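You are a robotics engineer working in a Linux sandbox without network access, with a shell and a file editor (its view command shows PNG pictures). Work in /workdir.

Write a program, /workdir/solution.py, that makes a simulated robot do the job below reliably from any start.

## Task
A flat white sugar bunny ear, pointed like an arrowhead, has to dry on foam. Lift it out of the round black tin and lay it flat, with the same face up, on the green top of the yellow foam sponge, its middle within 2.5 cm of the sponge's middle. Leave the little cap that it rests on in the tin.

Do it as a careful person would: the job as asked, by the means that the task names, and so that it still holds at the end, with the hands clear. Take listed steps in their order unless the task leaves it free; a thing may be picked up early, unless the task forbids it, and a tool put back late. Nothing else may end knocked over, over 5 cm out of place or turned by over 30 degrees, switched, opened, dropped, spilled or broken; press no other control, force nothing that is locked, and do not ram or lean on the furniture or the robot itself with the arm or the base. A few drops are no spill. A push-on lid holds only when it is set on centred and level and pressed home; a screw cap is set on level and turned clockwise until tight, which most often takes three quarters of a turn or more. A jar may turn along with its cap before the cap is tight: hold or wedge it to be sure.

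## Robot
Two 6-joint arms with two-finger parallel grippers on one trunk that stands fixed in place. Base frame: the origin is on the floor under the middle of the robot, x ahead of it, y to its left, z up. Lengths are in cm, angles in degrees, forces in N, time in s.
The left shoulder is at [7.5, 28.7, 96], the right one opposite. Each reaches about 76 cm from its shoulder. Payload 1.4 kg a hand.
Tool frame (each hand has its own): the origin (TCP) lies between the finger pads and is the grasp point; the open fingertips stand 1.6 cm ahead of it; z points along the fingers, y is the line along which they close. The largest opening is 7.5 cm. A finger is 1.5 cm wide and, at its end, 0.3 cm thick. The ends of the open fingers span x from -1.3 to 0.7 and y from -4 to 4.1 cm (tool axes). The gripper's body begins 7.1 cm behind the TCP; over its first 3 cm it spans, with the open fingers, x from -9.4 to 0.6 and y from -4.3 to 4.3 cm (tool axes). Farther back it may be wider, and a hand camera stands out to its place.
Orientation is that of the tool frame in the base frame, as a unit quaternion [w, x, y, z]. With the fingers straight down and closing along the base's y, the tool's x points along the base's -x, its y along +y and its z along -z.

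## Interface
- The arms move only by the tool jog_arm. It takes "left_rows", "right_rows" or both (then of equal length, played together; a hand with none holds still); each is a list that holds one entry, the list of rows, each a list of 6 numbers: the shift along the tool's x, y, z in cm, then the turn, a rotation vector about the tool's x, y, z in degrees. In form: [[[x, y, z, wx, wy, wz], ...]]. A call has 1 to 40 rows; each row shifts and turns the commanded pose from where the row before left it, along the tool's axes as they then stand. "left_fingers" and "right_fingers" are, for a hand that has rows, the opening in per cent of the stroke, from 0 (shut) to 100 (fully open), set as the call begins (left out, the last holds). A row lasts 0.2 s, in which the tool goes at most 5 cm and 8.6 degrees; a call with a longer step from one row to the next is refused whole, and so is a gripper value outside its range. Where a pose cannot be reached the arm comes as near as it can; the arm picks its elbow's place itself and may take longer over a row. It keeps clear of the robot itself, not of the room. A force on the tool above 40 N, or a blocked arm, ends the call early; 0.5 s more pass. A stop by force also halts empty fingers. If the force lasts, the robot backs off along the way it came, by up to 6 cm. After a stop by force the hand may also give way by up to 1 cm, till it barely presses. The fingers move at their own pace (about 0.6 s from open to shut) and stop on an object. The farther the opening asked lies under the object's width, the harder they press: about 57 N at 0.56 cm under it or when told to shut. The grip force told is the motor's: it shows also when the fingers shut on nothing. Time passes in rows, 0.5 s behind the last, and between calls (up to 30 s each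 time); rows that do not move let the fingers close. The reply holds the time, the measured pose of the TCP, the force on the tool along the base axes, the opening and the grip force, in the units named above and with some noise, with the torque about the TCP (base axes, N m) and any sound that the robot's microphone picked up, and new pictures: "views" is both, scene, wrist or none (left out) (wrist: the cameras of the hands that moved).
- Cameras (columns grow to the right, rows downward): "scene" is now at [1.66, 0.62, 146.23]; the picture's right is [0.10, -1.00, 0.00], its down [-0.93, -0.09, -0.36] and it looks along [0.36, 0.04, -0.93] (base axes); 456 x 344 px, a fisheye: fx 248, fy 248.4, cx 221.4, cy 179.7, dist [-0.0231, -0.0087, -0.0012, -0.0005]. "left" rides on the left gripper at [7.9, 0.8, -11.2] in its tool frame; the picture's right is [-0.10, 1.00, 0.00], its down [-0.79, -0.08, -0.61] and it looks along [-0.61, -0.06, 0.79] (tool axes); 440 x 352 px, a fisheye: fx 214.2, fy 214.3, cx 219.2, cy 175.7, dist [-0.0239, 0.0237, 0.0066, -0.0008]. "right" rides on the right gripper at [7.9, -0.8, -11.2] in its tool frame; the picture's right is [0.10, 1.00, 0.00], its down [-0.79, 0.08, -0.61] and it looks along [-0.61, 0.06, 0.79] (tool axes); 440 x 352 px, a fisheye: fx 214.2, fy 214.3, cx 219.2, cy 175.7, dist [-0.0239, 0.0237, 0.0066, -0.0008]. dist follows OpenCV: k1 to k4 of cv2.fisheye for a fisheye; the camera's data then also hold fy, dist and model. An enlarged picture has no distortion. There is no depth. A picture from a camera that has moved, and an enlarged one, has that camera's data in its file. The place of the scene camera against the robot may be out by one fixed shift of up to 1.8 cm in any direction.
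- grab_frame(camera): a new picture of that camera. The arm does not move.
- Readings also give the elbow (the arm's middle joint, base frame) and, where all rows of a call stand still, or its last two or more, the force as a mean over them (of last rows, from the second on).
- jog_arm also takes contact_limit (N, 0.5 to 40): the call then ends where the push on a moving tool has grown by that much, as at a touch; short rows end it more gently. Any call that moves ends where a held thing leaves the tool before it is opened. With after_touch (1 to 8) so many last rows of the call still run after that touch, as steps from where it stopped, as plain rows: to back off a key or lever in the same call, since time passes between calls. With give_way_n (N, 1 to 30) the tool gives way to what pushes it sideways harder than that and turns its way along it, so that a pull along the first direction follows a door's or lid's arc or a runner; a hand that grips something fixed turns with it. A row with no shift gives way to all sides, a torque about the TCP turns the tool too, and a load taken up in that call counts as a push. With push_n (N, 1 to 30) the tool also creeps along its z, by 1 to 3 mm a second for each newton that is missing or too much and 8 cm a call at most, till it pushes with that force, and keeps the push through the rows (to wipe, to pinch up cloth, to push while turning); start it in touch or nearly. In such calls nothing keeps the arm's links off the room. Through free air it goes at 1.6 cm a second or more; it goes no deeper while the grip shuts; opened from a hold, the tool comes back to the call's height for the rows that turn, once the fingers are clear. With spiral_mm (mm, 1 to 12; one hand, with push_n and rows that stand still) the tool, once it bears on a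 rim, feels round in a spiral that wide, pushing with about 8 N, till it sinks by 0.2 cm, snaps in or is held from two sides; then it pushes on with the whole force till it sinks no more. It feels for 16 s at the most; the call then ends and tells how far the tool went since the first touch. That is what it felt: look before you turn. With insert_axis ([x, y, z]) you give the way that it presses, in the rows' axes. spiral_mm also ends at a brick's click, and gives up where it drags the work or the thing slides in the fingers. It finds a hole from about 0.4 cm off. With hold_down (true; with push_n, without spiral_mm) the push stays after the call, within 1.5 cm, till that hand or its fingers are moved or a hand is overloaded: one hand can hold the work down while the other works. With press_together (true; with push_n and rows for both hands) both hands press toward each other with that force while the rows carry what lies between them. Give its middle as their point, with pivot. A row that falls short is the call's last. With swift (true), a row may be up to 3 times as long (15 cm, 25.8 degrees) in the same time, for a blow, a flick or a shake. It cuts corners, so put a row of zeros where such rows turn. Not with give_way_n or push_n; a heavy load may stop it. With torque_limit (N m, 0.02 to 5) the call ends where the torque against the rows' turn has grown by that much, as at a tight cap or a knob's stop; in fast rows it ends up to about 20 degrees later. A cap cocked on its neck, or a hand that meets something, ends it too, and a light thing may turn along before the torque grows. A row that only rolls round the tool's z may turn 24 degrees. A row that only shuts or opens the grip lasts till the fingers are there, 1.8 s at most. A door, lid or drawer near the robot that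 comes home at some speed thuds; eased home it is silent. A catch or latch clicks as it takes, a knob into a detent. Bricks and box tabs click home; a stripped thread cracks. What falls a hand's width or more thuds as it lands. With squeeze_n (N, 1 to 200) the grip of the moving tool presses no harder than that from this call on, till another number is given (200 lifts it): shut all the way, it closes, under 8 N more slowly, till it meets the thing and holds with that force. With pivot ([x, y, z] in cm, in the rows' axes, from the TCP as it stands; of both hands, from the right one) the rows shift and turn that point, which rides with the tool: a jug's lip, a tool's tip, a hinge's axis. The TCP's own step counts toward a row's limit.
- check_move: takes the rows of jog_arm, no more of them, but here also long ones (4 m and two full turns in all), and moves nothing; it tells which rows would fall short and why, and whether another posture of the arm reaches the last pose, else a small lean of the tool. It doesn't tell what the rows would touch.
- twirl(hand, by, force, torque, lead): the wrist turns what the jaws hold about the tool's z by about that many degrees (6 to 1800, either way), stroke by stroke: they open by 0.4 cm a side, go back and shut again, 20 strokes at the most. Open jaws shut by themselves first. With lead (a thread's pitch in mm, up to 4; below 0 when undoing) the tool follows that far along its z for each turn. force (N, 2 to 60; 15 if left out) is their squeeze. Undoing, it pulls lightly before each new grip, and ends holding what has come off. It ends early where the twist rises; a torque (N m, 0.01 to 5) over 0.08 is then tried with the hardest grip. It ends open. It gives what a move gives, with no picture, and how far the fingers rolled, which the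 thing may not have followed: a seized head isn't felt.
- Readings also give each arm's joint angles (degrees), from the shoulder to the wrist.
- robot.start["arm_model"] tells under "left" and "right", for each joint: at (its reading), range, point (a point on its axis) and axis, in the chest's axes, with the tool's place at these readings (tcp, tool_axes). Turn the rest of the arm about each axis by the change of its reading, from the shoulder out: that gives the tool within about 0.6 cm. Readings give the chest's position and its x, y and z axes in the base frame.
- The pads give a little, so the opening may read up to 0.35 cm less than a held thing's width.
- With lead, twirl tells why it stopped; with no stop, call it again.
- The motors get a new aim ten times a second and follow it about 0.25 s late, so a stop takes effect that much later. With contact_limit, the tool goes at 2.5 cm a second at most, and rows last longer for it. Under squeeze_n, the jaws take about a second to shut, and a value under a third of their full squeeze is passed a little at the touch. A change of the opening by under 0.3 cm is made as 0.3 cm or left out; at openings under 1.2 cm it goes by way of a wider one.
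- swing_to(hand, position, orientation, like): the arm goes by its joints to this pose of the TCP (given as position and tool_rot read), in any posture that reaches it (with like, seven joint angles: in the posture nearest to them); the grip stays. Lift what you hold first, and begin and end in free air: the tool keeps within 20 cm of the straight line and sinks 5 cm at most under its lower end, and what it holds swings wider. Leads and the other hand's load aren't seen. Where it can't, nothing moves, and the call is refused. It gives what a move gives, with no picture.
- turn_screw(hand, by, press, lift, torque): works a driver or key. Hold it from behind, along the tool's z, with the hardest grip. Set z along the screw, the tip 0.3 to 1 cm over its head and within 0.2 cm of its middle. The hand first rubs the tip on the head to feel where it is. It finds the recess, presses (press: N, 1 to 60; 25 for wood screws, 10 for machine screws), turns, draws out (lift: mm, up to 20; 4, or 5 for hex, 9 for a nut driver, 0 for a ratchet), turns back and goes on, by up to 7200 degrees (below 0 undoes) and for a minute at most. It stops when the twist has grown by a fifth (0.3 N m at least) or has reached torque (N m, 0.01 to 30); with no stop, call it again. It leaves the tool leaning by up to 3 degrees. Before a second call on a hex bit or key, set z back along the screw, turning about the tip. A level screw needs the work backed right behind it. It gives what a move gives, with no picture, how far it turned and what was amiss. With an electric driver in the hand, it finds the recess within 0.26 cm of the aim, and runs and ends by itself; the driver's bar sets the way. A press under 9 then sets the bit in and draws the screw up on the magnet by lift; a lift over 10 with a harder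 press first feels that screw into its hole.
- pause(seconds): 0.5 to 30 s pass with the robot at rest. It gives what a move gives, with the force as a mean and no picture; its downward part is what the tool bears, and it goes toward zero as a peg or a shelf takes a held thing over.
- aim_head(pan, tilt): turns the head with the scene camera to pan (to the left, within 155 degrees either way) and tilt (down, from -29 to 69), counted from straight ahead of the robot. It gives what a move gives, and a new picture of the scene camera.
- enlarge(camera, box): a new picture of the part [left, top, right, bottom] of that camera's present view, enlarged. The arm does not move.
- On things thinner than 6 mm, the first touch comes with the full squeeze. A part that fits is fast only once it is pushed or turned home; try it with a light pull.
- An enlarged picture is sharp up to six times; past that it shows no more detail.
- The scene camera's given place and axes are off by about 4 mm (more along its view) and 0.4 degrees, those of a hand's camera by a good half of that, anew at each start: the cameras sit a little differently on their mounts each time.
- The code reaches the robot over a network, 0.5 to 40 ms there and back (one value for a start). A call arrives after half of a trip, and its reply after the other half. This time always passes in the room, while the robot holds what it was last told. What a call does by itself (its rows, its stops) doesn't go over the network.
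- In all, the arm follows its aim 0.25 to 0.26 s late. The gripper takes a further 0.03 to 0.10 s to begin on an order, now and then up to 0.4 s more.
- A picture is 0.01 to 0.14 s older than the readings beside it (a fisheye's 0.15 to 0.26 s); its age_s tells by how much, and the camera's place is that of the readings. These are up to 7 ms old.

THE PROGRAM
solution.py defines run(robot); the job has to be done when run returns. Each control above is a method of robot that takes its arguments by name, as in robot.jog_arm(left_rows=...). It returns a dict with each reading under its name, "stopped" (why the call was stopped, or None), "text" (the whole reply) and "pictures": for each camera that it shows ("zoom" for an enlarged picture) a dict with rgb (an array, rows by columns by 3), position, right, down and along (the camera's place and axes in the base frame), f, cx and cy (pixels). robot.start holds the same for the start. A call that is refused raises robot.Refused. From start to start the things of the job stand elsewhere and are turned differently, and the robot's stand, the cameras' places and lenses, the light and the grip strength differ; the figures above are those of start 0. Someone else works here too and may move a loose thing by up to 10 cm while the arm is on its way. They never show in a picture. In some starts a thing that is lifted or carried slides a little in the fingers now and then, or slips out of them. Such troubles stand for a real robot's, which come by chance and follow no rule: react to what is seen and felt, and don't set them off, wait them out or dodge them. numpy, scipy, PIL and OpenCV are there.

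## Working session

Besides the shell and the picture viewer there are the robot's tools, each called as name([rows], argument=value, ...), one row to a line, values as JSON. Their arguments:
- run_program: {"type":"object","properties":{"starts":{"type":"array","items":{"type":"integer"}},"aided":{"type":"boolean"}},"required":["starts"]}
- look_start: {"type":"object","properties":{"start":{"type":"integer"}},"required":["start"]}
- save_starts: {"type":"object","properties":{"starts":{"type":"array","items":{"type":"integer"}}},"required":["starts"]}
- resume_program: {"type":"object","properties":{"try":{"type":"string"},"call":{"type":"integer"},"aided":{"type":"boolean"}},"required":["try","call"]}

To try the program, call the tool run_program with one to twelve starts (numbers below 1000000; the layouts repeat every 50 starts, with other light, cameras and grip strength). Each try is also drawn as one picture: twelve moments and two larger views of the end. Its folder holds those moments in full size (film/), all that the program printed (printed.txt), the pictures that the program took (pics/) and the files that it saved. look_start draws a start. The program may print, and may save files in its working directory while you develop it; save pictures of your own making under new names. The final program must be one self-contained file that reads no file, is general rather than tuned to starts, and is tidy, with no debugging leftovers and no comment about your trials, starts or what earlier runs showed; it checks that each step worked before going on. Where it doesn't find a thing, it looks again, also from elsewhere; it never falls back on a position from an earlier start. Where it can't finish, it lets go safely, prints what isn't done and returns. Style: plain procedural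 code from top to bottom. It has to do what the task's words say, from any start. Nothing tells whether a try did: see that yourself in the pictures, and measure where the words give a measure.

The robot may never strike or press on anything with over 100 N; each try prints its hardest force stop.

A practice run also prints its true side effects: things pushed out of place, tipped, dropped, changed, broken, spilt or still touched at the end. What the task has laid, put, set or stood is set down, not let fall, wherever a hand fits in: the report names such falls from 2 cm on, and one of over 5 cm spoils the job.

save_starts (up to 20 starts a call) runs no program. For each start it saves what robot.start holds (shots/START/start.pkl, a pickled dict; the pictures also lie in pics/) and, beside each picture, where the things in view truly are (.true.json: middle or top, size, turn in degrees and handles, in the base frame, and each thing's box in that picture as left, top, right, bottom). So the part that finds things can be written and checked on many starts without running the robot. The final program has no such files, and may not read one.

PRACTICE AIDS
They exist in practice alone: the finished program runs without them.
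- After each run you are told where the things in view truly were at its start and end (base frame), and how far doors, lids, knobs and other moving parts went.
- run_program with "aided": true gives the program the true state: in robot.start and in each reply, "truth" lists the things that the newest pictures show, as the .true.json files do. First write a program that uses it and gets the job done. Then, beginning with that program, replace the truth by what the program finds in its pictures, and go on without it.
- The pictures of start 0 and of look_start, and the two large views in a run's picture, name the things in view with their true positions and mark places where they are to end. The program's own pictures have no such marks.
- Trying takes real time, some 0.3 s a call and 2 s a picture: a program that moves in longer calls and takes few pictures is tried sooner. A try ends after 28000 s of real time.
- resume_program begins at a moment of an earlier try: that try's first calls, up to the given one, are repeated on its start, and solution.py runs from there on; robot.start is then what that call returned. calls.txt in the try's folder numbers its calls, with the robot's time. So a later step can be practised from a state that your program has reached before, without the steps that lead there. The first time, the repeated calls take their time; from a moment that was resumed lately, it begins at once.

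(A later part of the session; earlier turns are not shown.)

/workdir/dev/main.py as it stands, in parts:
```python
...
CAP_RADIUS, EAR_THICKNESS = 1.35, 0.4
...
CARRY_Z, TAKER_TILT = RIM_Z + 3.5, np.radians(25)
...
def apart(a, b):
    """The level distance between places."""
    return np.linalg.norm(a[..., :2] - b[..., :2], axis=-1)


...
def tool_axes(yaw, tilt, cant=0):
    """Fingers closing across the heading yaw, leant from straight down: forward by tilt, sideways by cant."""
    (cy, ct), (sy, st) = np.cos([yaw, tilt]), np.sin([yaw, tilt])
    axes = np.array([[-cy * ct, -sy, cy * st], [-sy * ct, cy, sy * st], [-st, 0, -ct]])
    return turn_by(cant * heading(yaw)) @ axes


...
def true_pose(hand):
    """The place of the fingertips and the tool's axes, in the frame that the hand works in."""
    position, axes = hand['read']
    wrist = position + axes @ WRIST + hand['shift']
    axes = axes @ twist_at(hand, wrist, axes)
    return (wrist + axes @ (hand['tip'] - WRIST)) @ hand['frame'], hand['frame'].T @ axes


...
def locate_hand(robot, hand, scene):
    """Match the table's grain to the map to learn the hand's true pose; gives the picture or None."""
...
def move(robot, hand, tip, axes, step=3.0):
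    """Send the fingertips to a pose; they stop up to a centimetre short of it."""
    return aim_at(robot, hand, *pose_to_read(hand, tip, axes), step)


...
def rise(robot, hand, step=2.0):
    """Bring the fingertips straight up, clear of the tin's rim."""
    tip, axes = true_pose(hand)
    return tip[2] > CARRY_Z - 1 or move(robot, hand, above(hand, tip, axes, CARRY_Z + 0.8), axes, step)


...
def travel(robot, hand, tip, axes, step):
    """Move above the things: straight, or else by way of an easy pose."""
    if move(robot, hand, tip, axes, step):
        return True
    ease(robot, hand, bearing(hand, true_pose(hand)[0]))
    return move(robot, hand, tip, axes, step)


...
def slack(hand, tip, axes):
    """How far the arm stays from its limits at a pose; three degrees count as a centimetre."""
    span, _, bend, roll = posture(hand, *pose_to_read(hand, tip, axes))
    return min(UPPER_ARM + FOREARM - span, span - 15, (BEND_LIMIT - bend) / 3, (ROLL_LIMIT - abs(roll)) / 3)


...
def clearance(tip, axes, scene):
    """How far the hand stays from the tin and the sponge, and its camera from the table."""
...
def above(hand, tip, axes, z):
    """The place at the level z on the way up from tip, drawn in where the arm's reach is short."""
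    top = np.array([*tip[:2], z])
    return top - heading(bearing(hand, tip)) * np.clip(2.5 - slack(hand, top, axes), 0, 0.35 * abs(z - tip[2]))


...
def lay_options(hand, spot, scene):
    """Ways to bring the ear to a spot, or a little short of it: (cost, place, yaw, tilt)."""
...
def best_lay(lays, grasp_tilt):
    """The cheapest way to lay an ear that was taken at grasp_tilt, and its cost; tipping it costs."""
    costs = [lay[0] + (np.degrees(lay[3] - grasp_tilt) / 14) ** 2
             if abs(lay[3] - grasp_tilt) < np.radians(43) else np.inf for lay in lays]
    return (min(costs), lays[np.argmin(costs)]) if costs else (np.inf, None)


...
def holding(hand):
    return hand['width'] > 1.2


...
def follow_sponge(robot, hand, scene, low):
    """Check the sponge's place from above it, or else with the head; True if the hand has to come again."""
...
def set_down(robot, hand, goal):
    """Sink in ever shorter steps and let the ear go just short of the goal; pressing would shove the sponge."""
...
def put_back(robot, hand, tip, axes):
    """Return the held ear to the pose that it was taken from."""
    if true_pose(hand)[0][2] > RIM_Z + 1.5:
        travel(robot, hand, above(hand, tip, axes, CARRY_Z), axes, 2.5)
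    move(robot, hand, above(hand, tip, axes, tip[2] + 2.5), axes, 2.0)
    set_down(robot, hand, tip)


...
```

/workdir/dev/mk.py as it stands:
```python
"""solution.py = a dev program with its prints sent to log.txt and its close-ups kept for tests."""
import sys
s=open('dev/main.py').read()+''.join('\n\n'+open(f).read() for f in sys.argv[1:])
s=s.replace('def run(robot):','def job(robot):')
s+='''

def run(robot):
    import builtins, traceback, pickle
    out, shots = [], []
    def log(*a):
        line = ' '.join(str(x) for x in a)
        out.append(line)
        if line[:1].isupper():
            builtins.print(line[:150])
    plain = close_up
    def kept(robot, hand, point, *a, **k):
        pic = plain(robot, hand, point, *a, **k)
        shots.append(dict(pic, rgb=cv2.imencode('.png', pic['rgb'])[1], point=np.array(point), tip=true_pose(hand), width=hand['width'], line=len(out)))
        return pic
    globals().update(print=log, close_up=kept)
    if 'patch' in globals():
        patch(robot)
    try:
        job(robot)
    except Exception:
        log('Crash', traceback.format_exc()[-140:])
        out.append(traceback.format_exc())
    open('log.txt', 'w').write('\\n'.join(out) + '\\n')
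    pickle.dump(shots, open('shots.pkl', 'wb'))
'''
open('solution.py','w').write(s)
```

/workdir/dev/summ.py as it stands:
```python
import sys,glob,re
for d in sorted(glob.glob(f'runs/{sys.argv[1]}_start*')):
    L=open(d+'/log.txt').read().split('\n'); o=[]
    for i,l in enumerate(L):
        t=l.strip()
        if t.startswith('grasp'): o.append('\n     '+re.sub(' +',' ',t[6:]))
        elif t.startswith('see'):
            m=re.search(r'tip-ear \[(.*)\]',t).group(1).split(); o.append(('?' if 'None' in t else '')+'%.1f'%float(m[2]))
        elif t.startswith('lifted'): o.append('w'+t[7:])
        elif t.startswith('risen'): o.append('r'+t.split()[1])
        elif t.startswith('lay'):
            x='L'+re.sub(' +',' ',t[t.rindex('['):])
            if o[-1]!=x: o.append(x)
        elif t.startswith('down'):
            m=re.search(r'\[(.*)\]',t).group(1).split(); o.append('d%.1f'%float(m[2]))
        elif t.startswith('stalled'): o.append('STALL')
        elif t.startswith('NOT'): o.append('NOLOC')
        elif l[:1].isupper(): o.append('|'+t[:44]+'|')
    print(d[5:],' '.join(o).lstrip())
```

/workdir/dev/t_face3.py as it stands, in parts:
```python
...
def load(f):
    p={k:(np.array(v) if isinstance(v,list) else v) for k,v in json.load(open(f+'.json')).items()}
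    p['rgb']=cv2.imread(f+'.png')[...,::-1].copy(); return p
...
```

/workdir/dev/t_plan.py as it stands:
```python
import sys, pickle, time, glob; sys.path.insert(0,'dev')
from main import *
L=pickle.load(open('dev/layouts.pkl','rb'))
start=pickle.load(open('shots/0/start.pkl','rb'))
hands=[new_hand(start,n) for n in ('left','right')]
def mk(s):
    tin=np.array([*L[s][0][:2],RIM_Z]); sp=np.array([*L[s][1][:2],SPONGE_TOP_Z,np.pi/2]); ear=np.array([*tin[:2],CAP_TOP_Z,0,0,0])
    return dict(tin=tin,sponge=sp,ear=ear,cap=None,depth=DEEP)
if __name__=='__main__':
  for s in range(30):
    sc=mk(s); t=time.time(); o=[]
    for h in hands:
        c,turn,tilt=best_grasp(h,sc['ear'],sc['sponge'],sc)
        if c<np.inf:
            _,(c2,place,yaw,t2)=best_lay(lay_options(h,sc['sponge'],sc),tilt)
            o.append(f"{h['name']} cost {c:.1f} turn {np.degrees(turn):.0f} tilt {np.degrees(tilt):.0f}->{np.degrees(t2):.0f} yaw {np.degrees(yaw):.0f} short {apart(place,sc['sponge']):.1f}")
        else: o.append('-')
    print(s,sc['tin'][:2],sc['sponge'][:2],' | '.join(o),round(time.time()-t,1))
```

```bash
cd /workdir; cat dev/p_drop.py dev/p_high.py dev/p_moved.py; sed -n 945,1030p dev/main.py; for s in 037_start206 039_start255 039_start273; do echo == $s; grep -n -B6 -A3 "left the tool" runs/$s/log.txt | cut -c1-200; done
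```

```text
def patch(robot):
    plain_lay, flags = lay, {'first': True}
    rng = np.random.default_rng(SEED + int(robot.start['pictures']['scene']['rgb'].sum() % 9973))
    def my_lay(robot, hand, scene, spot, rim, tilt):
        if not flags['first']:
            return plain_lay(robot, hand, scene, spot, rim, tilt)
        flags['first'] = False
        _, (_, place, yaw, t) = best_lay(lay_options(hand, spot, scene), tilt)
        tip, axes = true_pose(hand)
        goal, turn = np.r_[place[:2], CARRY_Z], Rotation.from_matrix(axes.T @ tool_axes(yaw, t)).as_rotvec()
        u = rng.uniform(0.0, 0.9)
        move(robot, hand, tip + (goal - tip) * u, axes @ turn_by(turn * u))
        now = hand['aim'][1]
        step = now.T @ (goal - tip) / np.linalg.norm(goal - tip) * 2
        spin = rng.uniform(-4, 4, 3)
        robot.jog_arm(**{hand['name'] + '_rows': [[[*step, *spin]] * 2], hand['name'] + '_fingers': 60})
        hand['aim'] = hand['aim'][0] + now @ step * 2, now @ turn_by(np.radians(spin) * 2)
        jog(robot, hand, [])
        hand['width'] = 0
        print('Dropped at', round(u, 2), true_pose(hand)[0])
        return False
    globals().update(lay=my_lay)
SEED = 3
def patch(robot):
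    plain_lay, flags = lay, {'first': True}
    def my_lay(robot, hand, scene, spot, rim, tilt):
        if not flags['first']:
            return plain_lay(robot, hand, scene, spot, rim, tilt)
        flags['first'] = False
        ease(robot, hand, np.radians(-30) * hand['side'])
        move(robot, hand, np.array([45, scene['tin'][1] + 17, 96.5]), tool_axes(np.radians(-35) * hand['side'], np.radians(50)))
        set_fingers(robot, hand, 5)
        hand['width'] = 0
        print('Dropped at', true_pose(hand)[0])
        return False
    globals().update(lay=my_lay)
def patch(robot):
    plain, flags = survey, {'first': True}
    rng = np.random.default_rng(int(robot.start['pictures']['scene']['rgb'].sum() % 9973))
    def my_survey(robot, hands):
        scene = plain(robot, hands)
        if flags['first']:
            flags['first'] = False
            d = heading(rng.uniform(0, 6.28)) * rng.uniform(2, 10)
            if rng.random() < 0.5:
                scene['sponge'][:3] += d
                print('Sponge off by', d)
            else:
                scene['tin'] += d
                scene['ear'][:3] += d
                print('Tin off by', d)
        return scene
    globals().update(survey=my_survey)
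    move(robot, empty, tip - axes[:, 2] * max(0, 7 - np.linalg.norm(tip - true_pose(full)[0])), axes, 1.5)
    ease(robot, empty, np.radians(20) * empty['side'])
    park(robot, empty)
    ease(robot, full, np.radians(30) * empty['side'])
    return taken


def follow_sponge(robot, hand, scene, low):
    """Check the sponge's place from above it, or else with the head; True if the hand has to come again."""
    pic = locate_hand(robot, hand, scene)
    sponge = None if pic is None or pic['position'][2] < SPONGE_TOP_Z + 6 else find_sponge([pic])
    moved = np.inf if sponge is None else apart(sponge, scene['sponge'])
    print('      sponge', sponge, 'w', hand['width'])  # DBG
    if (2.5 if low else 1.2) < moved < 12:
        scene['sponge'][:] = sponge
        return True
    if moved >= 12 and not low and not scene.get('looked again'):
        scene['looked again'] = True
        ease(robot, hand, np.radians(20) * hand['side'])
        seen = look_over_table(robot, 0, 55)
        if seen is not None:
            scene['sponge'][:] = seen['sponge']
        return True
    return False


def set_down(robot, hand, goal):
    """Sink in ever shorter steps and let the ear go just short of the goal; pressing would shove the sponge."""
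    nudge(robot, hand, np.r_[goal[:2], min(goal[2] + 2, true_pose(hand)[0][2])])
    for _ in range(8):
        tip = true_pose(hand)[0]
        print('      down', tip - goal, hand['width'])  # DBG
        gap = tip[2] - goal[2]
        if gap < 0.55 or not holding(hand) or not nudge(robot, hand, tip - max(0.4 * gap, 0.25) * UP):
            break
    if not holding(hand) or true_pose(hand)[0][2] > goal[2] + 1.5:
        rise(robot, hand)
        return False
    set_fingers(robot, hand, hand['width'] + 1.6)
    return True


def lay(robot, hand, scene, spot, rim, grasp_tilt):
    """Carry the ear to the spot and set it down there; False if that did not work."""
    low = False
    for _ in range(10):
        cost, way = best_lay(lay_options(hand, spot, scene), grasp_tilt)
        if cost == np.inf:
            return False
        _, place, yaw, tilt = way
        print('   lay', round(cost, 2), place, np.degrees([yaw, tilt]))  # DBG
        axes = tool_axes(yaw, tilt)
        about = rim @ axes.T
        goal = place - [*about.mean(0)[:2], min(about[:, 2].min() - EAR_THICKNESS / 2, 0)]
        there = (move if low else travel)(
            robot, hand, above(hand, goal, axes, goal[2] + 2.5 if low else CARRY_Z), axes, 2.5)
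        if not holding(hand):
            return False
        if spot is not scene['sponge']:
            locate_hand(robot, hand, scene)
        elif follow_sponge(robot, hand, scene, low):
            there = False
        if there and low:
            return set_down(robot, hand, goal)
        low = there
        if not there:
            rise(robot, hand)
    return False


def put_back(robot, hand, tip, axes):
    """Return the held ear to the pose that it was taken from."""
    if true_pose(hand)[0][2] > RIM_Z + 1.5:
        travel(robot, hand, above(hand, tip, axes, CARRY_Z), axes, 2.5)
    move(robot, hand, above(hand, tip, axes, tip[2] + 2.5), axes, 2.0)
    set_down(robot, hand, tip)


def move_ear(robot, hands, scene):
    """Take the ear one move toward lying pink face up on the sponge; True if it was set down."""
    hand, spot = plan(hands, scene)
    if hand is None:
        print('Neither hand can get at the ear.')
        return False
    other = hands[1] if hand is hands[0] else hands[0]
    way = approach(robot, hand, scene, spot) if locate_fingertips(robot, hand) else None
== 037_start206
20-      see [ 55.71 -14.04  77.47   6.26   0.01   0.01] 1.0 w 4.8 tip-ear [-0.07 -0.38 -0.16]
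21-      see [ 55.69 -14.03  77.49   6.26   0.01   0.01] 1.0 w 4.8 tip-ear [-0.01 -0.35 -0.58]
22-      see [ 55.47 -14.06  77.48   6.26   0.01   0.01] 1.0 w 3.39 tip-ear [ 0.09 -0.38 -0.83]
23-   lifted 3.39
24-   risen 3.3 [ 54.44 -14.66  85.87]
25-   lay 4.85 [56.64 14.27 79.2 ] [41.16 50.  ]
26:The right hand stopped early: stopped in row 5 (right hand): the held thing left the tool; the commanded pose is now the measured one
27:       ['t: 42.3', "right joints allow a turn about the tool's z of: [160.0, -80.0]", 'stopped in row 5 (right hand): the held thing left the tool; the commanded pose is now the measured one'] [24.
28-      tin score 0.46 0.21
29-      cap area 8.6 r 1.79 [ 55.11 -13.78  77.5 ]
30-      ear scores [0.36 0.5  0.4  1.   1.   0.  ]
== 039_start255
20-      see [ 55.8  -12.98  77.41   6.26   0.01   0.01] 1.0 w 4.8 tip-ear [ 0.06 -0.57 -0.07]
21-      see [ 55.79 -13.01  77.41   6.26   0.01   0.01] 1.0 w 4.8 tip-ear [ 0.05 -0.54 -0.73]
22-      see [ 55.72 -12.97  77.38   6.26   0.     0.01] 1.0 w 3.39 tip-ear [ 0.08 -0.53 -0.79]
23-   lifted 3.39
24-   risen 3.38 [ 54.86 -13.93  85.99]
25-   lay 5.87 [50.2  21.71 79.2 ] [49.47 53.  ]
26:The right hand stopped early: stopped in row 5 (right hand): the held thing left the tool; the commanded pose is now the measured one
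27:       ['t: 43.0', "right joints allow a turn about the tool's z of: [170.0, -70.0]", 'heard: thud', 'stopped in row 5 (right hand): the held thing left the tool; the commanded pose is now the meas
28-      tin score 0.56 0.21
29-      cap area 8.4 r 1.78 [ 55.22 -13.04  77.5 ]
30-      ear scores [0.51 0.61 0.44 0.62 0.71 0.  ]
--
53-      see None 0 w 4.18 tip-ear [-0.76 -0.25  1.31]
54-      see None 0 w 4.18 tip-ear [-0.79 -0.28  0.33]
55-      see None 0 w 4.18 tip-ear [-0.77 -0.25  0.1 ]
56-      see None 0 w 4.18 tip-ear [-0.78 -0.24  0.09]
57-      see None 0 w 4.18 tip-ear [-0.79 -0.24  0.08]
58-      see None 0 w 2.18 tip-ear [-0.55 -0.35  0.11]
59:The right hand stopped early: stopped in row 7 (right hand): the held thing left the tool; the commanded pose is now the measured one
60:       ['t: 110.2', "right joints allow a turn about the tool's z of: [110.0, -130.0]", 'stopped in row 7 (right hand): the held thing left the tool; the commanded pose is now the measured one'] [2
61-   lifted 0.0
62-   risen 0.0 [ 49.5  -15.14  77.18]
63-      tin score 0.56 0.22
== 039_start273
21-      see [50.94 -5.72 77.51  6.28  0.   -0.  ] 1.0 w 4.8 tip-ear [ 0.1   0.28 -0.23]
22-      see [50.96 -5.75 77.47  6.28  0.   -0.  ] 1.0 w 4.8 tip-ear [ 0.01  0.38 -0.76]
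23-      see [50.86 -5.76 77.44  6.28  0.   -0.  ] 1.0 w 3.38 tip-ear [ 0.1   0.41 -0.78]
24-   lifted 3.39
25-   risen 3.41 [49.02 -3.86 86.14]
26-   lay 0.68 [58.   10.56 79.2 ] [-20.49  26.  ]
27:The left hand stopped early: stopped in row 12 (left hand): the held thing left the tool; the commanded pose is now the measured one
28:       ['t: 48.0', "left joints allow a turn about the tool's z of: [110.0, -130.0]", 'heard: thud', 'stopped in row 12 (left hand): the held thing left the tool; the commanded pose is now the meas
29-      tin score 0.51 0.22
30-      cap area 7.1 r 1.6 [50.27 -5.85 77.5 ]
31-      ear scores [0.4  0.53 0.6  0.47 0.9  0.86]
--
43-      see None 0 w 4.66 tip-ear [-0.01 -0.77  1.44]
44-      see None 0 w 4.66 tip-ear [ 0.06 -0.92  0.87]
45-      see None 0 w 4.66 tip-ear [ 0.11 -1.14  0.37]
46-      see None 0 w 4.66 tip-ear [ 0.16 -1.08  0.26]
47-      see None 0 w 4.66 tip-ear [ 0.17 -1.08  0.25]
48-      see None 0 w 2.1 tip-ear [ 0.63 -1.37  0.34]
49:The left hand stopped early: stopped in row 8 (left hand): the held thing left the tool; the commanded pose is now the measured one
50:       ['t: 96.2', "left joints allow a turn about the tool's z of: [70.0, -10.0]", 'stopped in row 8 (left hand): the held thing left the tool; the commanded pose is now the measured one'] [21.8, 
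51-   lifted 0.0
52-   risen 0.0 [51.95  4.3  77.07]
53-      tin score 0.51 0.22
```

```bash
cd /workdir; cat dev/t_plan2.py | head -60; python - <<'E'
import json,glob
import numpy as np
for s in range(30):
    T={}
    for f in glob.glob(f'shots/{s}/pics/*.true.json'):
        for t in json.load(open(f))['things']:
            T[t['name']]=t
    tin=T.get('cake tin'); sp=T.get('sponge')
    if tin and sp:
        a,b=np.array(tin['centre']),np.array(sp['centre'])
        print(s,a[:2],b[:2],'dist %.1f'%np.linalg.norm((a-b)[:2]), {k:(v['centre'][:2],v.get('foot_top_z',[0,0])[1]) for k,v in T.items() if k not in ('cake tin','sponge','sugar bunny ear','lid')})
    else: print(s,list(T))
E
```

```text
import sys; sys.path.insert(0,'dev')
from t_plan import *
from multiprocessing import Pool
def one(s):
    sc=mk(s); o=[]
    for h in hands:
        G=grasp_options(h,sc['ear'],sc); lays=lay_options(h,sc['sponge'],sc)
        on={t:best_lay(lays,t) for t in {g[2] for g in G}}
        c,g,turn,tilt,cant=min([(c+0.5*on[t][0],c,tu,t,ca) for c,tu,t,ca in G],default=(np.inf,0,0,0,0))
        if c<np.inf:
            c2,(_,place,yaw,t2)=on[tilt]
            tip,_=grip(sc['ear'],turn,tilt,DEEP)
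            o.append(f"{h['name'][0]} g{g:5.1f} l{c2:5.1f} turn {np.degrees(turn):3.0f} tilt {np.degrees(tilt):.0f}->{np.degrees(t2):.0f} cant {np.degrees(cant):.0f} sl {slack(h,tip,tool_axes(turn,tilt,cant)):4.1f}/{slack(h,place,tool_axes(yaw,t2)):4.1f} short {apart(place,sc['sponge']):.1f}")
        else: o.append('-')
    return f"{s:2d} {sc['tin'][:2]} {sc['sponge'][:2]} "+' | '.join(o)
if __name__=='__main__':
    print('\n'.join(Pool(4).map(one,range(30))))
0 [ 51. -15.] [48.7 18.1] dist 33.2 {}
1 [ 46.  -14.2] [47.8 19.2] dist 33.4 {'tub lid': ([66.5, 9.3], 76.7), 'ramekin': ([62.5, -11.7], 80.6)}
2 [38.6 -7. ] [40.8 19.5] dist 26.6 {'tub lid': ([59.1, 16.5], 76.7), 'ramekin': ([55.1, -4.5], 80.6), 'golden syrup bottle flip lid': ([65.6, -10.0], 0)}
3 [ 51.  -16.9] [51.3  2.6] dist 19.5 {}
4 [ 56.  -16.9] [58.5  0. ] dist 17.1 {}
5 [ 55.5 -12. ] [50.3 22.9] dist 35.3 {}
6 [ 56. -14.] [57.  14.3] dist 28.3 {}
7 [ 51.  -12.9] [59.5 20.4] dist 34.4 {}
8 [51.  -2.5] [53.5 23. ] dist 25.6 {}
9 [46.4 -7. ] [45.7 27.3] dist 34.3 {'tub lid': ([66.9, 16.5], 76.7)}
10 [ 51.  -12.1] [47.8 10.8] dist 23.1 {}
11 [41.8 -7. ] [50.9 24.8] dist 33.1 {'tub lid': ([62.3, 16.5], 76.7), 'ramekin': ([58.3, -4.5], 80.6), 'golden syrup bottle flip lid': ([68.8, -10.0], 0)}
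12 [ 50.4 -12. ] [51.9 22.1] dist 34.1 {}
13 [ 51.  -12.5] [53.7  3.6] dist 16.3 {}
14 [51.  -7.6] [52.4 20. ] dist 27.6 {'ramekin': ([67.5, -5.1], 80.6)}
15 [ 51.  -23.6] [55.3  2.7] dist 26.6 {}
16 [ 46.  -15.7] [38.4  2.1] dist 19.4 {}
17 [45.2 -7. ] [50.4 27.9] dist 35.3 {'tub lid': ([65.7, 16.5], 76.7), 'ramekin': ([61.7, -4.5], 80.6)}
18 [ 49.1 -12. ] [43.  18.8] dist 31.4 {}
19 [ 51.  -14.6] [47.9 21.7] dist 36.4 {}
20 [ 56.  -17.3] [54.7 14.7] dist 32.0 {}
21 [ 48.2 -17. ] [48.5  9.7] dist 26.7 {'ramekin': ([64.7, -14.5], 80.6), 'tub lid': ([68.7, 6.5], 76.7)}
22 [ 51.  -14.1] [48.9 14.8] dist 29.0 {}
23 [51.  -4.1] [58.4 12.4] dist 18.1 {'tub lid': ([71.5, 19.4], 76.7)}
24 [51.  -7.1] [52.4 13.2] dist 20.3 {'ramekin': ([67.5, -4.6], 80.6)}
25 [ 40. -12.] [35.5  9. ] dist 21.5 {'tub lid': ([60.5, 11.5], 76.7), 'ramekin': ([56.5, -9.5], 80.6), 'golden syrup bottle flip lid': ([67.0, -15.0], 0), 'golden syrup bottle': ([67.0, -15.0], 92.6)}
26 [56.  -8.8] [60.7  9.9] dist 19.3 {}
27 [49.4 -7. ] [49.9 10.3] dist 17.3 {}
28 [ 51.  -23.5] [57.1  5.5] dist 29.6 {}
29 [ 43. -12.] [40.9 11. ] dist 23.1 {'ramekin': ([59.5, -9.5], 80.6)}
```

```bash
cd /workdir; for d in runs/05[456]_start*; do echo -n "$d "; grep -m1 "scene tin" $d/log.txt | sed 's/.*sponge/sp/; s/ear.*//' | tr '\n' ' '; grep -m1 "   lay" $d/log.txt | sed 's/.*\] \[/[/' | tr '\n' ' '; grep -B1 "^      sponge" $d/log.txt | grep -v '^--' | sed 's/.*located [a-z]* \([0-9]*\) .*tip \[.* \([0-9.]*\) *\]/n\1 z\2/; s/ *sponge//; s/ w .*//' | tr '\n' ' '; echo; done | sed 's/  */ /g' | cut -c6-
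```

```text
054_start504 sp [57.91 -0.66 79.2 0.5 ] [29.47 32. ] n466 z87.24 [57.75 -0.91 79.2 0.46] n326 z82.36 [57.69 -0.94 79.2 0.46] 
054_start505 sp [49.41 23.3 79.2 1.67] [50.86 56. ] n118 z87.06 [49.35 22.58 79.2 1.64] n127 z81.85 None 
054_start506 sp [55.96 14.19 79.2 0.22] [41.48 47. ] n594 z87.41 [55.86 14.14 79.2 0.22] n413 z82.53 None 
054_start507 sp [58.06 19.36 79.2 2.32] [-11.57 32. ] n588 z [58.1 19.55 79.2 2.33] n551 z82.52 [58.04 19.66 79.2 2.36] 
054_start509 sp [45.43 27.06 79.2 0.5 ] [-4.24 20. ] n946 z [45.53 27.25 79.2 0.51] n836 z [45.4 27.24 79.2 0.5 ] 
054_start512 sp [51.26 21.69 79.2 1.41] [48.79 53. ] n187 z86.98 [51.2 21.35 79.2 1.41] n205 z81.99 None 
054_start514 sp [51.16 20.13 79.2 2.5 ] [-12.33 23. ] n675 z86.58 [51.04 20.28 79.2 2.49] n604 z82.25 [51.14 20.29 79.2 2.5 ] 
054_start517 sp [51.59 26.41 79.2 2.59] [-4.5 23. ] n872 z87.27 [51.52 26.48 79.2 2.58] n791 z82.31 [51.47 26.5 79.2 2.57] 
054_start519 sp [46.01 21.44 79.2 2.4 ] [52.13 44. ] n489 z86.82 [45.91 21.15 79.2 2.4 ] n371 z82.63 [45.8 20.98 79.2 2.36] 
054_start520 sp [55.7 15.94 79.2 3.14] [42.76 44. ] n533 z [55.64 15.7 79.2 3.14] n417 z82.66 [55.58 15.58 79.2 3.14] 
054_start523 sp [56.8 12.2 79.2 3.04] [-19.3 26. ] n500 z87.55 [56.78 12.26 79.2 3.02] n388 z82.41 [56.62 12.19 79.2 3.01] 
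054_start526 sp [60.5 9.22 79.2 1.9 ] [20.75 56. ] n150 z87.28 [60.02 9.04 79.2 1.89] n130 z82.27 None 
055_start600 sp [47.92 16.37 79.2 0.46] [47.88 41. ] n306 z87.12 [47.84 16.3 79.2 0.46] n272 z82.22 [47.75 16.16 79.2 0.45] 
055_start601 sp [47.96 18.24 79.2 2.86] [48.98 44. ] n413 z87.09 [47.88 17.89 79.2 2.86] n275 z82.49 [47.71 17.67 79.2 2.86] 
055_start603 sp [51.01 4.28 79.2 1.52] [37.29 29. ] n239 z87.18 [51.1 4.12 79.2 1.51] n187 z82.39 [50.72 4.12 79.2 1.57] 
055_start604 sp [59.14 0.34 79.2 0.49] [14.75 35. ] n314 z87.42 [58.96 0.11 79.2 0.46] n210 z82.03 [58.87 0.06 79.2 0.46] 
055_start605 sp [49.25 23.09 79.2 1.66] [50.84 56. ] n444 z87.37 [49.24 22.73 79.2 1.65] n350 z None n831 z87.04 [49.04 23.17 79.2 1.65] n734 z [48.96 23.2 79.2 1.65] 
055_start606 sp [56.91 14.95 79.2 0.22] [41.43 50. ] n383 z87.53 [56.75 14.72 79.2 0.19] n310 z82.29 None 
055_start612 sp [50.28 20.9 79.2 1.42] [48.98 50. ] n215 z87.31 [50.27 20.51 79.2 1.4 ] n181 z82.13 None 
055_start615 sp [54.74 3.04 79.2 3.14] [34.12 29. ] n768 z87.58 [54.74 2.92 79.2 3.14] n594 z81.93 [54.74 2.98 79.2 3.14] n281 z86.12 [54.68 3.1 79.2 3.14] n260 z82.37 [54.62 3.16 79.2 3.14] 
055_start620 sp [55.4 16. 79.2 3.14] [42.96 41. ] n556 z86.93 [55.34 15.7 79.2 3.14] n419 z82.02 [55.28 15.58 79.2 3.14] 
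055_start622 sp [49.26 14.66 79.2 0.03] [45.92 38. ] n289 z87.51 [49.23 14.37 79.2 0.02] n218 z82.32 [49.18 14.27 79.2 0.02] 
055_start626 sp [59.77 10.74 79.2 1.89] [22.14 56. ] n129 z87.22 [59.15 10.59 79.2 1.92] n112 z82.69 None 
055_start628 sp [56.38 5.22 79.2 0.4 ] [34.97 35. ] n761 z86.81 [56.31 5.1 79.2 0.4 ] n603 z82.34 [56.28 5.13 79.2 0.4 ] 
056_start605 sp [49.28 23.08 79.2 1.65] [50.81 56. ] n429 z87.37 [49.19 22.72 79.2 1.66] n277 z82.31 None 
056_start615 sp [54.74 3.04 79.2 3.14] [34.12 29. ] n752 z87.49 [54.74 2.92 79.2 3.14] n577 z82.05 [54.74 2.92 79.2 3.14] 
056_start702 sp [39.65 19.98 79.2 2.24] [-16.59 20. ] n544 z86.75 [39.61 20.15 79.2 2.25] n462 z82.04 [39.56 20.15 79.2 2.23] 
056_start708 sp [52.42 24.14 79.2 1.27] [-7.2 20. ] n689 z86.87 [52.43 24.21 79.2 1.27] n559 z82.04 [52.24 24.32 79.2 1.29] 
056_start710 sp [47.66 11.93 79.2 1.03] [45.19 29. ] n391 z87.26 [47.54 11.77 79.2 1.04] n341 z82.08 [47.54 11.72 79.2 1.03] 
056_start711 sp [50.38 23.97 79.2 1.19] [-7.74 23. ] n862 z86.75 [50.34 24.11 79.2 1.18] n708 z82.15 [50.22 24.15 79.2 1.18] 
056_start713 sp [53.08 2.25 79.2 3. ] [49.4 29. ] n251 z87.45 [53.15 2.02 79.2 2.98] n205 z82.44 [53.14 2.13 79.2 3.02] 
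056_start716 sp [39.11 2.27 79.2 2. ] [44.27 17. ] n502 z86.93 [39.03 2.22 79.2 2.02] n345 z82.28 [39. 2.15 79.2 2.01] 
056_start718 sp [43.66 20.65 79.2 0.62] [53.36 35. ] n501 z87.17 [43.43 20.32 79.2 0.58] n391 z81.95 [43.52 20.55 79.2 0.61] 
056_start721 sp [47.61 9.2 79.2 0.23] [43.28 32. ] n591 z86.73 [47.56 9.03 79.2 0.22] n433 z82.58 [47.47 9. 79.2 0.22] 
056_start724 sp [52.31 11.88 79.2 1.17] [27.12 38. ] n437 z [52.15 11.35 79.2 1.14] n356 z82.53 [52.08 11.4 79.2 1.15] 
056_start725 sp [35.12 9.05 79.2 3.03] [53.29 20. ] n242 z87.31 [35.12 8.97 79.2 3.04] n151 z [35.04 8.92 79.2 3.04] 
```

```bash
cd /workdir; cat dev/p_sq.py dev/p_slide.py; grep -l "SQUEEZE *= *[0-9]" runs/*/solution.py | head -3; grep -h "SQUEEZE" runs/*/solution.py | grep -v set_fingers | sort | uniq -c; cp solution.py dev/final_v9.py; cat > dev/p_sq7.py <<'E'
SQUEEZE = 7.0
E
python dev/mk.py dev/p_sq7.py
```

```text
SQUEEZE = 10.0
def patch(robot):
    globals().update(FARTHEST_X=999)
    plain_jog, plain_pinch, state = jog, pinch, {}
    def held(robot, hand):
        tip, axes = true_pose(hand)
        pic = close_up(robot, hand, tip + axes @ state['mid'])
        tip, axes = true_pose(hand)
        T = state['axes'] @ axes.T
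        pic = dict(pic, position=T @ (pic['position'] - tip), right=T @ pic['right'], down=T @ pic['down'], along=T @ pic['along'])
        sc, e = fit_ear(pic, PINK_INSET, (state['axes'] @ state['mid'])[2] - 0.2, HELD); e = e if sc > 0.55 else None
        print('         HELD', None if e is None else np.r_[e[:3], np.degrees(e[3:]).round(0)], 'w', hand['width'], 'z', tip[2].round(1))
    def my_pinch(robot, hand, ear, yaw, tilt, *a):
        state.clear()
        rim = plain_pinch(robot, hand, ear, yaw, tilt, *a)
        if rim is not None:
            state.update(mid=rim.mean(0), axes=tool_axes(0, tilt), hand=hand)
            held(robot, hand)
        return rim
    def my_jog(robot, hand, rows, **o):
        r = plain_jog(robot, hand, rows, **o)
        if o or not holding(hand):
            state.clear()
        if state and state['hand'] is hand:
            held(robot, hand)
        return r
    globals().update(jog=my_jog, pinch=my_pinch)
runs/010_start7/solution.py
runs/011_start0/solution.py
runs/011_start2/solution.py
      6 SQUEEZE = 10.0
      4 SQUEEZE = 25.0
      6 SQUEEZE = 8.0
    197 STROKE, FINGER_WIDTH, SQUEEZE = 7.5, 1.5, 4.0
     15 STROKE, SQUEEZE = 7.5, 3.0
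    107 STROKE, SQUEEZE = 7.5, 4.0
```

run_program(starts=[36,206,255,273])

```text
start 36: the program ran to its end; ended at 71 s after 58 calls; force stops 0; side effects: none; picture: runs/062_start36/film.png
truly, at the start (base frame, cm): sugar bunny ear middle [51.0, -7.1, 77.7], turned 0.0 degrees; sponge middle [44.5, 24.9, 77.6]; cake tin middle [51.0, -7.1, 79.7], turned -90.0 degrees; lid middle [51.0, -7.1, 76.9], turned -90.0 degrees
truly, at the end (base frame, cm): sugar bunny ear middle [44.1, 24.8, 79.4], turned 80.0 degrees; sponge middle [44.5, 24.9, 77.6]
truly, parts that move: golden syrup bottle flip lid turns from 0 (shut) to 150 (open) degrees: -0 at the start, -0 to -0 on the way, -0 at the end
Done: the ear lies pink face up on the sponge, 0.2 cm from its middle.

start 206: the program ran to its end; ended at 79 s after 57 calls; force stops 0; side effects: none; picture: runs/062_start206/film.png
truly, at the start (base frame, cm): sugar bunny ear middle [56.0, -14.0, 77.7], turned 0.0 degrees; sponge middle [57.0, 14.3, 77.6]; cake tin middle [56.0, -14.0, 79.7], turned -90.0 degrees
truly, at the end (base frame, cm): sugar bunny ear middle [56.8, 14.3, 79.4], turned -47.0 degrees; sponge middle [57.0, 14.3, 77.6]
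truly, parts that move: golden syrup bottle flip lid turns from 0 (shut) to 150 (open) degrees: -0 at the start, -0 to -0 on the way, -0 at the end
Done: the ear lies pink face up on the sponge, 0.1 cm from its middle.

start 255: the program ran to its end; ended at 212 s after 146 calls; force stops 0; side effects: none; picture: runs/062_start255/film.png
truly, at the start (base frame, cm): sugar bunny ear middle [55.5, -12.0, 77.7], turned 0.0 degrees; sponge middle [50.3, 22.9, 77.6]
truly, at the end (base frame, cm): sugar bunny ear middle [50.2, 23.2, 79.4], turned -40.0 degrees; sponge middle [50.1, 22.7, 77.6]
truly, parts that move: golden syrup bottle flip lid turns from 0 (shut) to 150 (open) degrees: -0 at the start, -0 to -0 on the way, -0 at the end; turntable platter turns from 0 (shut) to 360 (open) degrees: 0 at the start, 0 to 0 on the way, 0 at the end
The right hand stopped early: stopped in row 15 (right hand): the held thing left the tool; the commanded pose is now the measured one
The left hand stopped early: stopped in row 9 (left hand): the held thing left the tool; the commanded pose is now the measured one
Done: the ear lies pink face up on the sponge, 0.7 cm from its middle.

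start 273: the program ran to its end; ended at 70 s after 56 calls; force stops 0; side effects: none; picture: runs/062_start273/film.png
truly, at the start (base frame, cm): sugar bunny ear middle [51.0, -4.1, 77.7], turned 0.0 degrees; sponge middle [58.4, 12.4, 77.6]; cake tin middle [51.0, -4.1, 79.7], turned -90.0 degrees
truly, at the end (base frame, cm): sugar bunny ear middle [58.2, 12.4, 79.4], turned 70.0 degrees; sponge middle [58.4, 12.4, 77.6]
truly, parts that move: golden syrup bottle flip lid turns from 0 (shut) to 150 (open) degrees: -0 at the start, -0 to -0 on the way, -0 at the end
Done: the ear lies pink face up on the sponge, 0.3 cm from its middle.
```

```bash
cd /workdir; python dev/summ.py 062; python dev/mk.py; for d in runs/*/; do s=$(grep -h "SQUEEZE *= \|SQUEEZE = " $d/solution.py 2>/dev/null | tail -1 | sed 's/.* //'); echo "$(basename $d | cut -c1-3) $s"; done | sort | uniq -c | tr '\n' ';'
```

```text
062_start206 right 4.19 [90. 25. -5.] slack 3.9 0.7 -0.0 -0.7 -0.8 w3.4 r3.4 L[41.13 50. ] L[41.14 50. ] d1.8 d1.3 d1.0 d0.5 |Done: the ear lies pink face up on the spong|
062_start255 right 5.49 [90. 22.5 -5. ] slack 2.9 1.0 0.5 -0.0 -0.8 -0.8 w3.39 r3.39 L[49.47 53. ] |The right hand stopped early: stopped in row| 
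     left 0.64 [180. 12.5 0. ] slack 15.9 1.5 0.5 0.1 0.0 w2.06 r2.06 L[-10.63 14. ] |The left hand stopped early: stopped in row | 
     left 0.22 [180. 12.5 0. ] slack 9.4 1.2 ?0.4 ?0.0 ?-0.1 ?-0.1 w2.06 r2.06 8.0 4.6 2.5 0.8 -0.2 -0.6 -0.7 L[49.46 53. ] d2.4 d1.4 d1.1 d0.9 d0.5 |Done: the ear lies pink face up on the spong|
062_start273 left 2.1 [270. 20. 5.] slack 2.4 1.2 -0.4 -0.1 0.1 0.1 -0.8 -0.8 w3.39 r3.39 L[-20.5 26. ] d1.8 d1.4 d0.7 d0.3 |Done: the ear lies pink face up on the spong|
062_start36 left 3.03 [270. 20. 10.] slack 2.4 0.6 0.6 0.6 -0.2 0.1 -0.1 -0.5 -0.6 w3.34 r3.34 L[-9.41 20. ] d1.9 d1.2 d0.6 d0.4 |Done: the ear lies pink face up on the spong|
      1 002 ;      1 004 ;      1 005 ;      1 006 ;      3 007 ;      3 008 ;     12 009 ;      1 010 3.0;      4 011 3.0;     10 012 3.0;      6 013 4.0;      3 014 4.0;     12 015 4.0;      3 016 4.0;     12 017 4.0;      6 018 4.0;     10 019 4.0;      2 020 4.0;      2 021 4.0;     10 022 4.0;      1 023 ;      1 024 ;      8 025 4.0;      1 026 ;      1 027 ;      1 028 4.0;      1 029 ;      1 030 ;      1 031 ;      1 032 4.0;     10 033 4.0;     11 034 4.0;     10 035 4.0;      8 036 4.0;     12 037 4.0;     12 038 4.0;     12 039 4.0;      3 040 8.0;      3 041 8.0;      4 042 25.0;      3 043 4.0;      8 044 4.0;      6 045 10.0;      4 046 4.0;      1 047 ;      1 048 ;      1 049 ;      1 050 ;     10 051 4.0;     12 052 4.0;     12 053 4.0;     12 054 4.0;     12 055 4.0;     12 056 4.0;     12 057 4.0;     12 058 4.0;      6 059 4.0;     12 060 4.0;     10 061 4.0;      4 062 7.0;
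```

run_program(starts=[36,206,255,273])

```text
start 36: the program ran to its end; ended at 67 s after 52 calls; force stops 0; side effects: none; picture: runs/063_start36/film.png
truly, at the start (base frame, cm): sugar bunny ear middle [51.0, -7.1, 77.7], turned 0.0 degrees; sponge middle [44.5, 24.9, 77.6]; cake tin middle [51.0, -7.1, 79.7], turned -90.0 degrees; lid middle [51.0, -7.1, 76.9], turned -90.0 degrees
truly, at the end (base frame, cm): sugar bunny ear middle [44.2, 24.9, 79.4], turned 81.0 degrees; sponge middle [44.5, 24.9, 77.6]
truly, parts that move: golden syrup bottle flip lid turns from 0 (shut) to 150 (open) degrees: -0 at the start, -0 to -0 on the way, -0 at the end
Done: the ear lies pink face up on the sponge, 0.1 cm from its middle.

start 206: the program ran to its end; ended at 64 s after 51 calls; force stops 0; side effects: none; picture: runs/063_start206/film.png
truly, at the start (base frame, cm): sugar bunny ear middle [56.0, -14.0, 77.7], turned 0.0 degrees; sponge middle [57.0, 14.3, 77.6]; cake tin middle [56.0, -14.0, 79.7], turned -90.0 degrees
truly, at the end (base frame, cm): sugar bunny ear middle [56.6, 14.5, 79.4], turned -44.0 degrees; sponge middle [57.0, 14.3, 77.6]
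truly, parts that move: golden syrup bottle flip lid turns from 0 (shut) to 150 (open) degrees: -0 at the start, -0 to -0 on the way, -0 at the end
Done: the ear lies pink face up on the sponge, 0.3 cm from its middle.

start 255: the program ran to its end; ended at 69 s after 51 calls; force stops 0; side effects: none; picture: runs/063_start255/film.png
truly, at the start (base frame, cm): sugar bunny ear middle [55.5, -12.0, 77.7], turned 0.0 degrees; sponge middle [50.3, 22.9, 77.6]
truly, at the end (base frame, cm): sugar bunny ear middle [50.1, 23.1, 79.4], turned -37.0 degrees; sponge middle [50.2, 22.8, 77.6]
truly, parts that move: golden syrup bottle flip lid turns from 0 (shut) to 150 (open) degrees: -0 at the start, -0 to -0 on the way, -0 at the end
Done: the ear lies pink face up on the sponge, 0.4 cm from its middle.

start 273: the program ran to its end; ended at 70 s after 56 calls; force stops 0; side effects: none; picture: runs/063_start273/film.png
truly, at the start (base frame, cm): sugar bunny ear middle [51.0, -4.1, 77.7], turned 0.0 degrees; sponge middle [58.4, 12.4, 77.6]; cake tin middle [51.0, -4.1, 79.7], turned -90.0 degrees
truly, at the end (base frame, cm): sugar bunny ear middle [58.2, 12.5, 79.4], turned 70.0 degrees; sponge middle [58.4, 12.4, 77.6]
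truly, parts that move: golden syrup bottle flip lid turns from 0 (shut) to 150 (open) degrees: -0 at the start, -0 to -0 on the way, -0 at the end
Done: the ear lies pink face up on the sponge, 0.3 cm from its middle.
```

```bash
cd /workdir; python - <<'E'
s=open('dev/main.py').read()
old=s[s.index("def lay(robot, hand, scene, spot, rim, grasp_tilt):"):s.index("def put_back(")]
new='''def way_down(hand, hover, axes, scene):
    """A bare place beside the sponge from which the hand can cross to hover on its level, or else hover itself.

    An ear that slips while it is over the sponge then has only a short way to fall."""
    start = true_pose(hand)[0]
    places = [np.r_[spot[:2], hover[2]] for spot in scene['bare']
              if 7 < apart(spot, hover) < 13 and apart(spot, start) < apart(hover, start) + 1]
    for place in sorted(places, key=lambda place: apart(place, start) + 1.5 * apart(place, hover)):
        path = [above(hand, place, axes, CARRY_Z), *np.linspace(place, hover, 4, endpoint=False)]
        if all(clearance(tip, axes, scene) > 2 and slack(hand, tip, axes) > 1 for tip in path):
            return place
    return hover


def lay(robot, hand, scene, spot, rim, grasp_tilt):
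    """Carry the ear to the spot and set it down there; False if that did not work."""
    low = False
    for _ in range(10):
        cost, way = best_lay(lay_options(hand, spot, scene), grasp_tilt)
        if cost == np.inf:
            return False
        _, place, yaw, tilt = way
        print('   lay', round(cost, 2), place, np.degrees([yaw, tilt]))  # DBG
        axes = tool_axes(yaw, tilt)
        about = rim @ axes.T
        goal = place - [*about.mean(0)[:2], min(about[:, 2].min() - EAR_THICKNESS / 2, 0)]
        hover = above(hand, goal, axes, goal[2] + 2.5)
        if not low:
            beside = way_down(hand, hover, axes, scene) if spot is scene['sponge'] else hover
            print('   beside', beside - hover, clearance(beside, axes, scene).round(1), clearance(hover, axes, scene).round(1))  # DBG
            there = travel(robot, hand, above(hand, beside, axes, CARRY_Z), axes, 2.5)
        else:
            there = apart(beside, hover) < 3 or move(robot, hand, beside, axes, 2.5)
            print('   sunk', true_pose(hand)[0] - goal)  # DBG
            there = there and move(robot, hand, hover, axes, 2.0)
            print('   crossed', true_pose(hand)[0] - goal)  # DBG
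        if not holding(hand):
            return False
        if spot is not scene['sponge']:
            locate_hand(robot, hand, scene)
        elif follow_sponge(robot, hand, scene, low):
            there = False
        if there and low:
            return set_down(robot, hand, goal)
        low = there
        if not there:
            rise(robot, hand)
    return False


'''
s=s.replace(old,new)
s=s.replace('"""Check the sponge\'s place from above it, or else with the head;','"""Check the sponge\'s place from the hand, or else with the head;')
open('dev/main.py','w').write(s)
E
python dev/mk.py; cat > dev/s2.py <<'E'
import sys,glob,re
for d in sorted(glob.glob(f'runs/{sys.argv[1]}_start*')):
    o=[]
    for l in open(d+'/log.txt').read().split('\n'):
        t=re.sub(' +',' ',l.strip())
        if t.startswith(('beside','sunk','crossed')): o.append(t)
        elif t.startswith('sponge'): o.append('SP-None' if 'None' in t else 'sp'+' '.join(re.search(r'\[(.*)\]',t).group(1).split()[:2]))
        elif t.startswith('scene'): o.append('scene'+' '.join(re.search(r'sponge \[(.*?)\]',t).group(1).split()[:2]))
        elif t.startswith('lay'):
            x='L'+t[t.rindex('['):]
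            if not any(y.startswith('L') for y in o): o.append(x)
        elif t.startswith('down'): o.append('d'+re.search(r'\[(.*)\]',t).group(1).split()[2])
        elif l[:1].isupper(): o.append('|'+t[:40]+'|')
    print(d[5:],' '.join(o))
E
```

```text
(no output)
```

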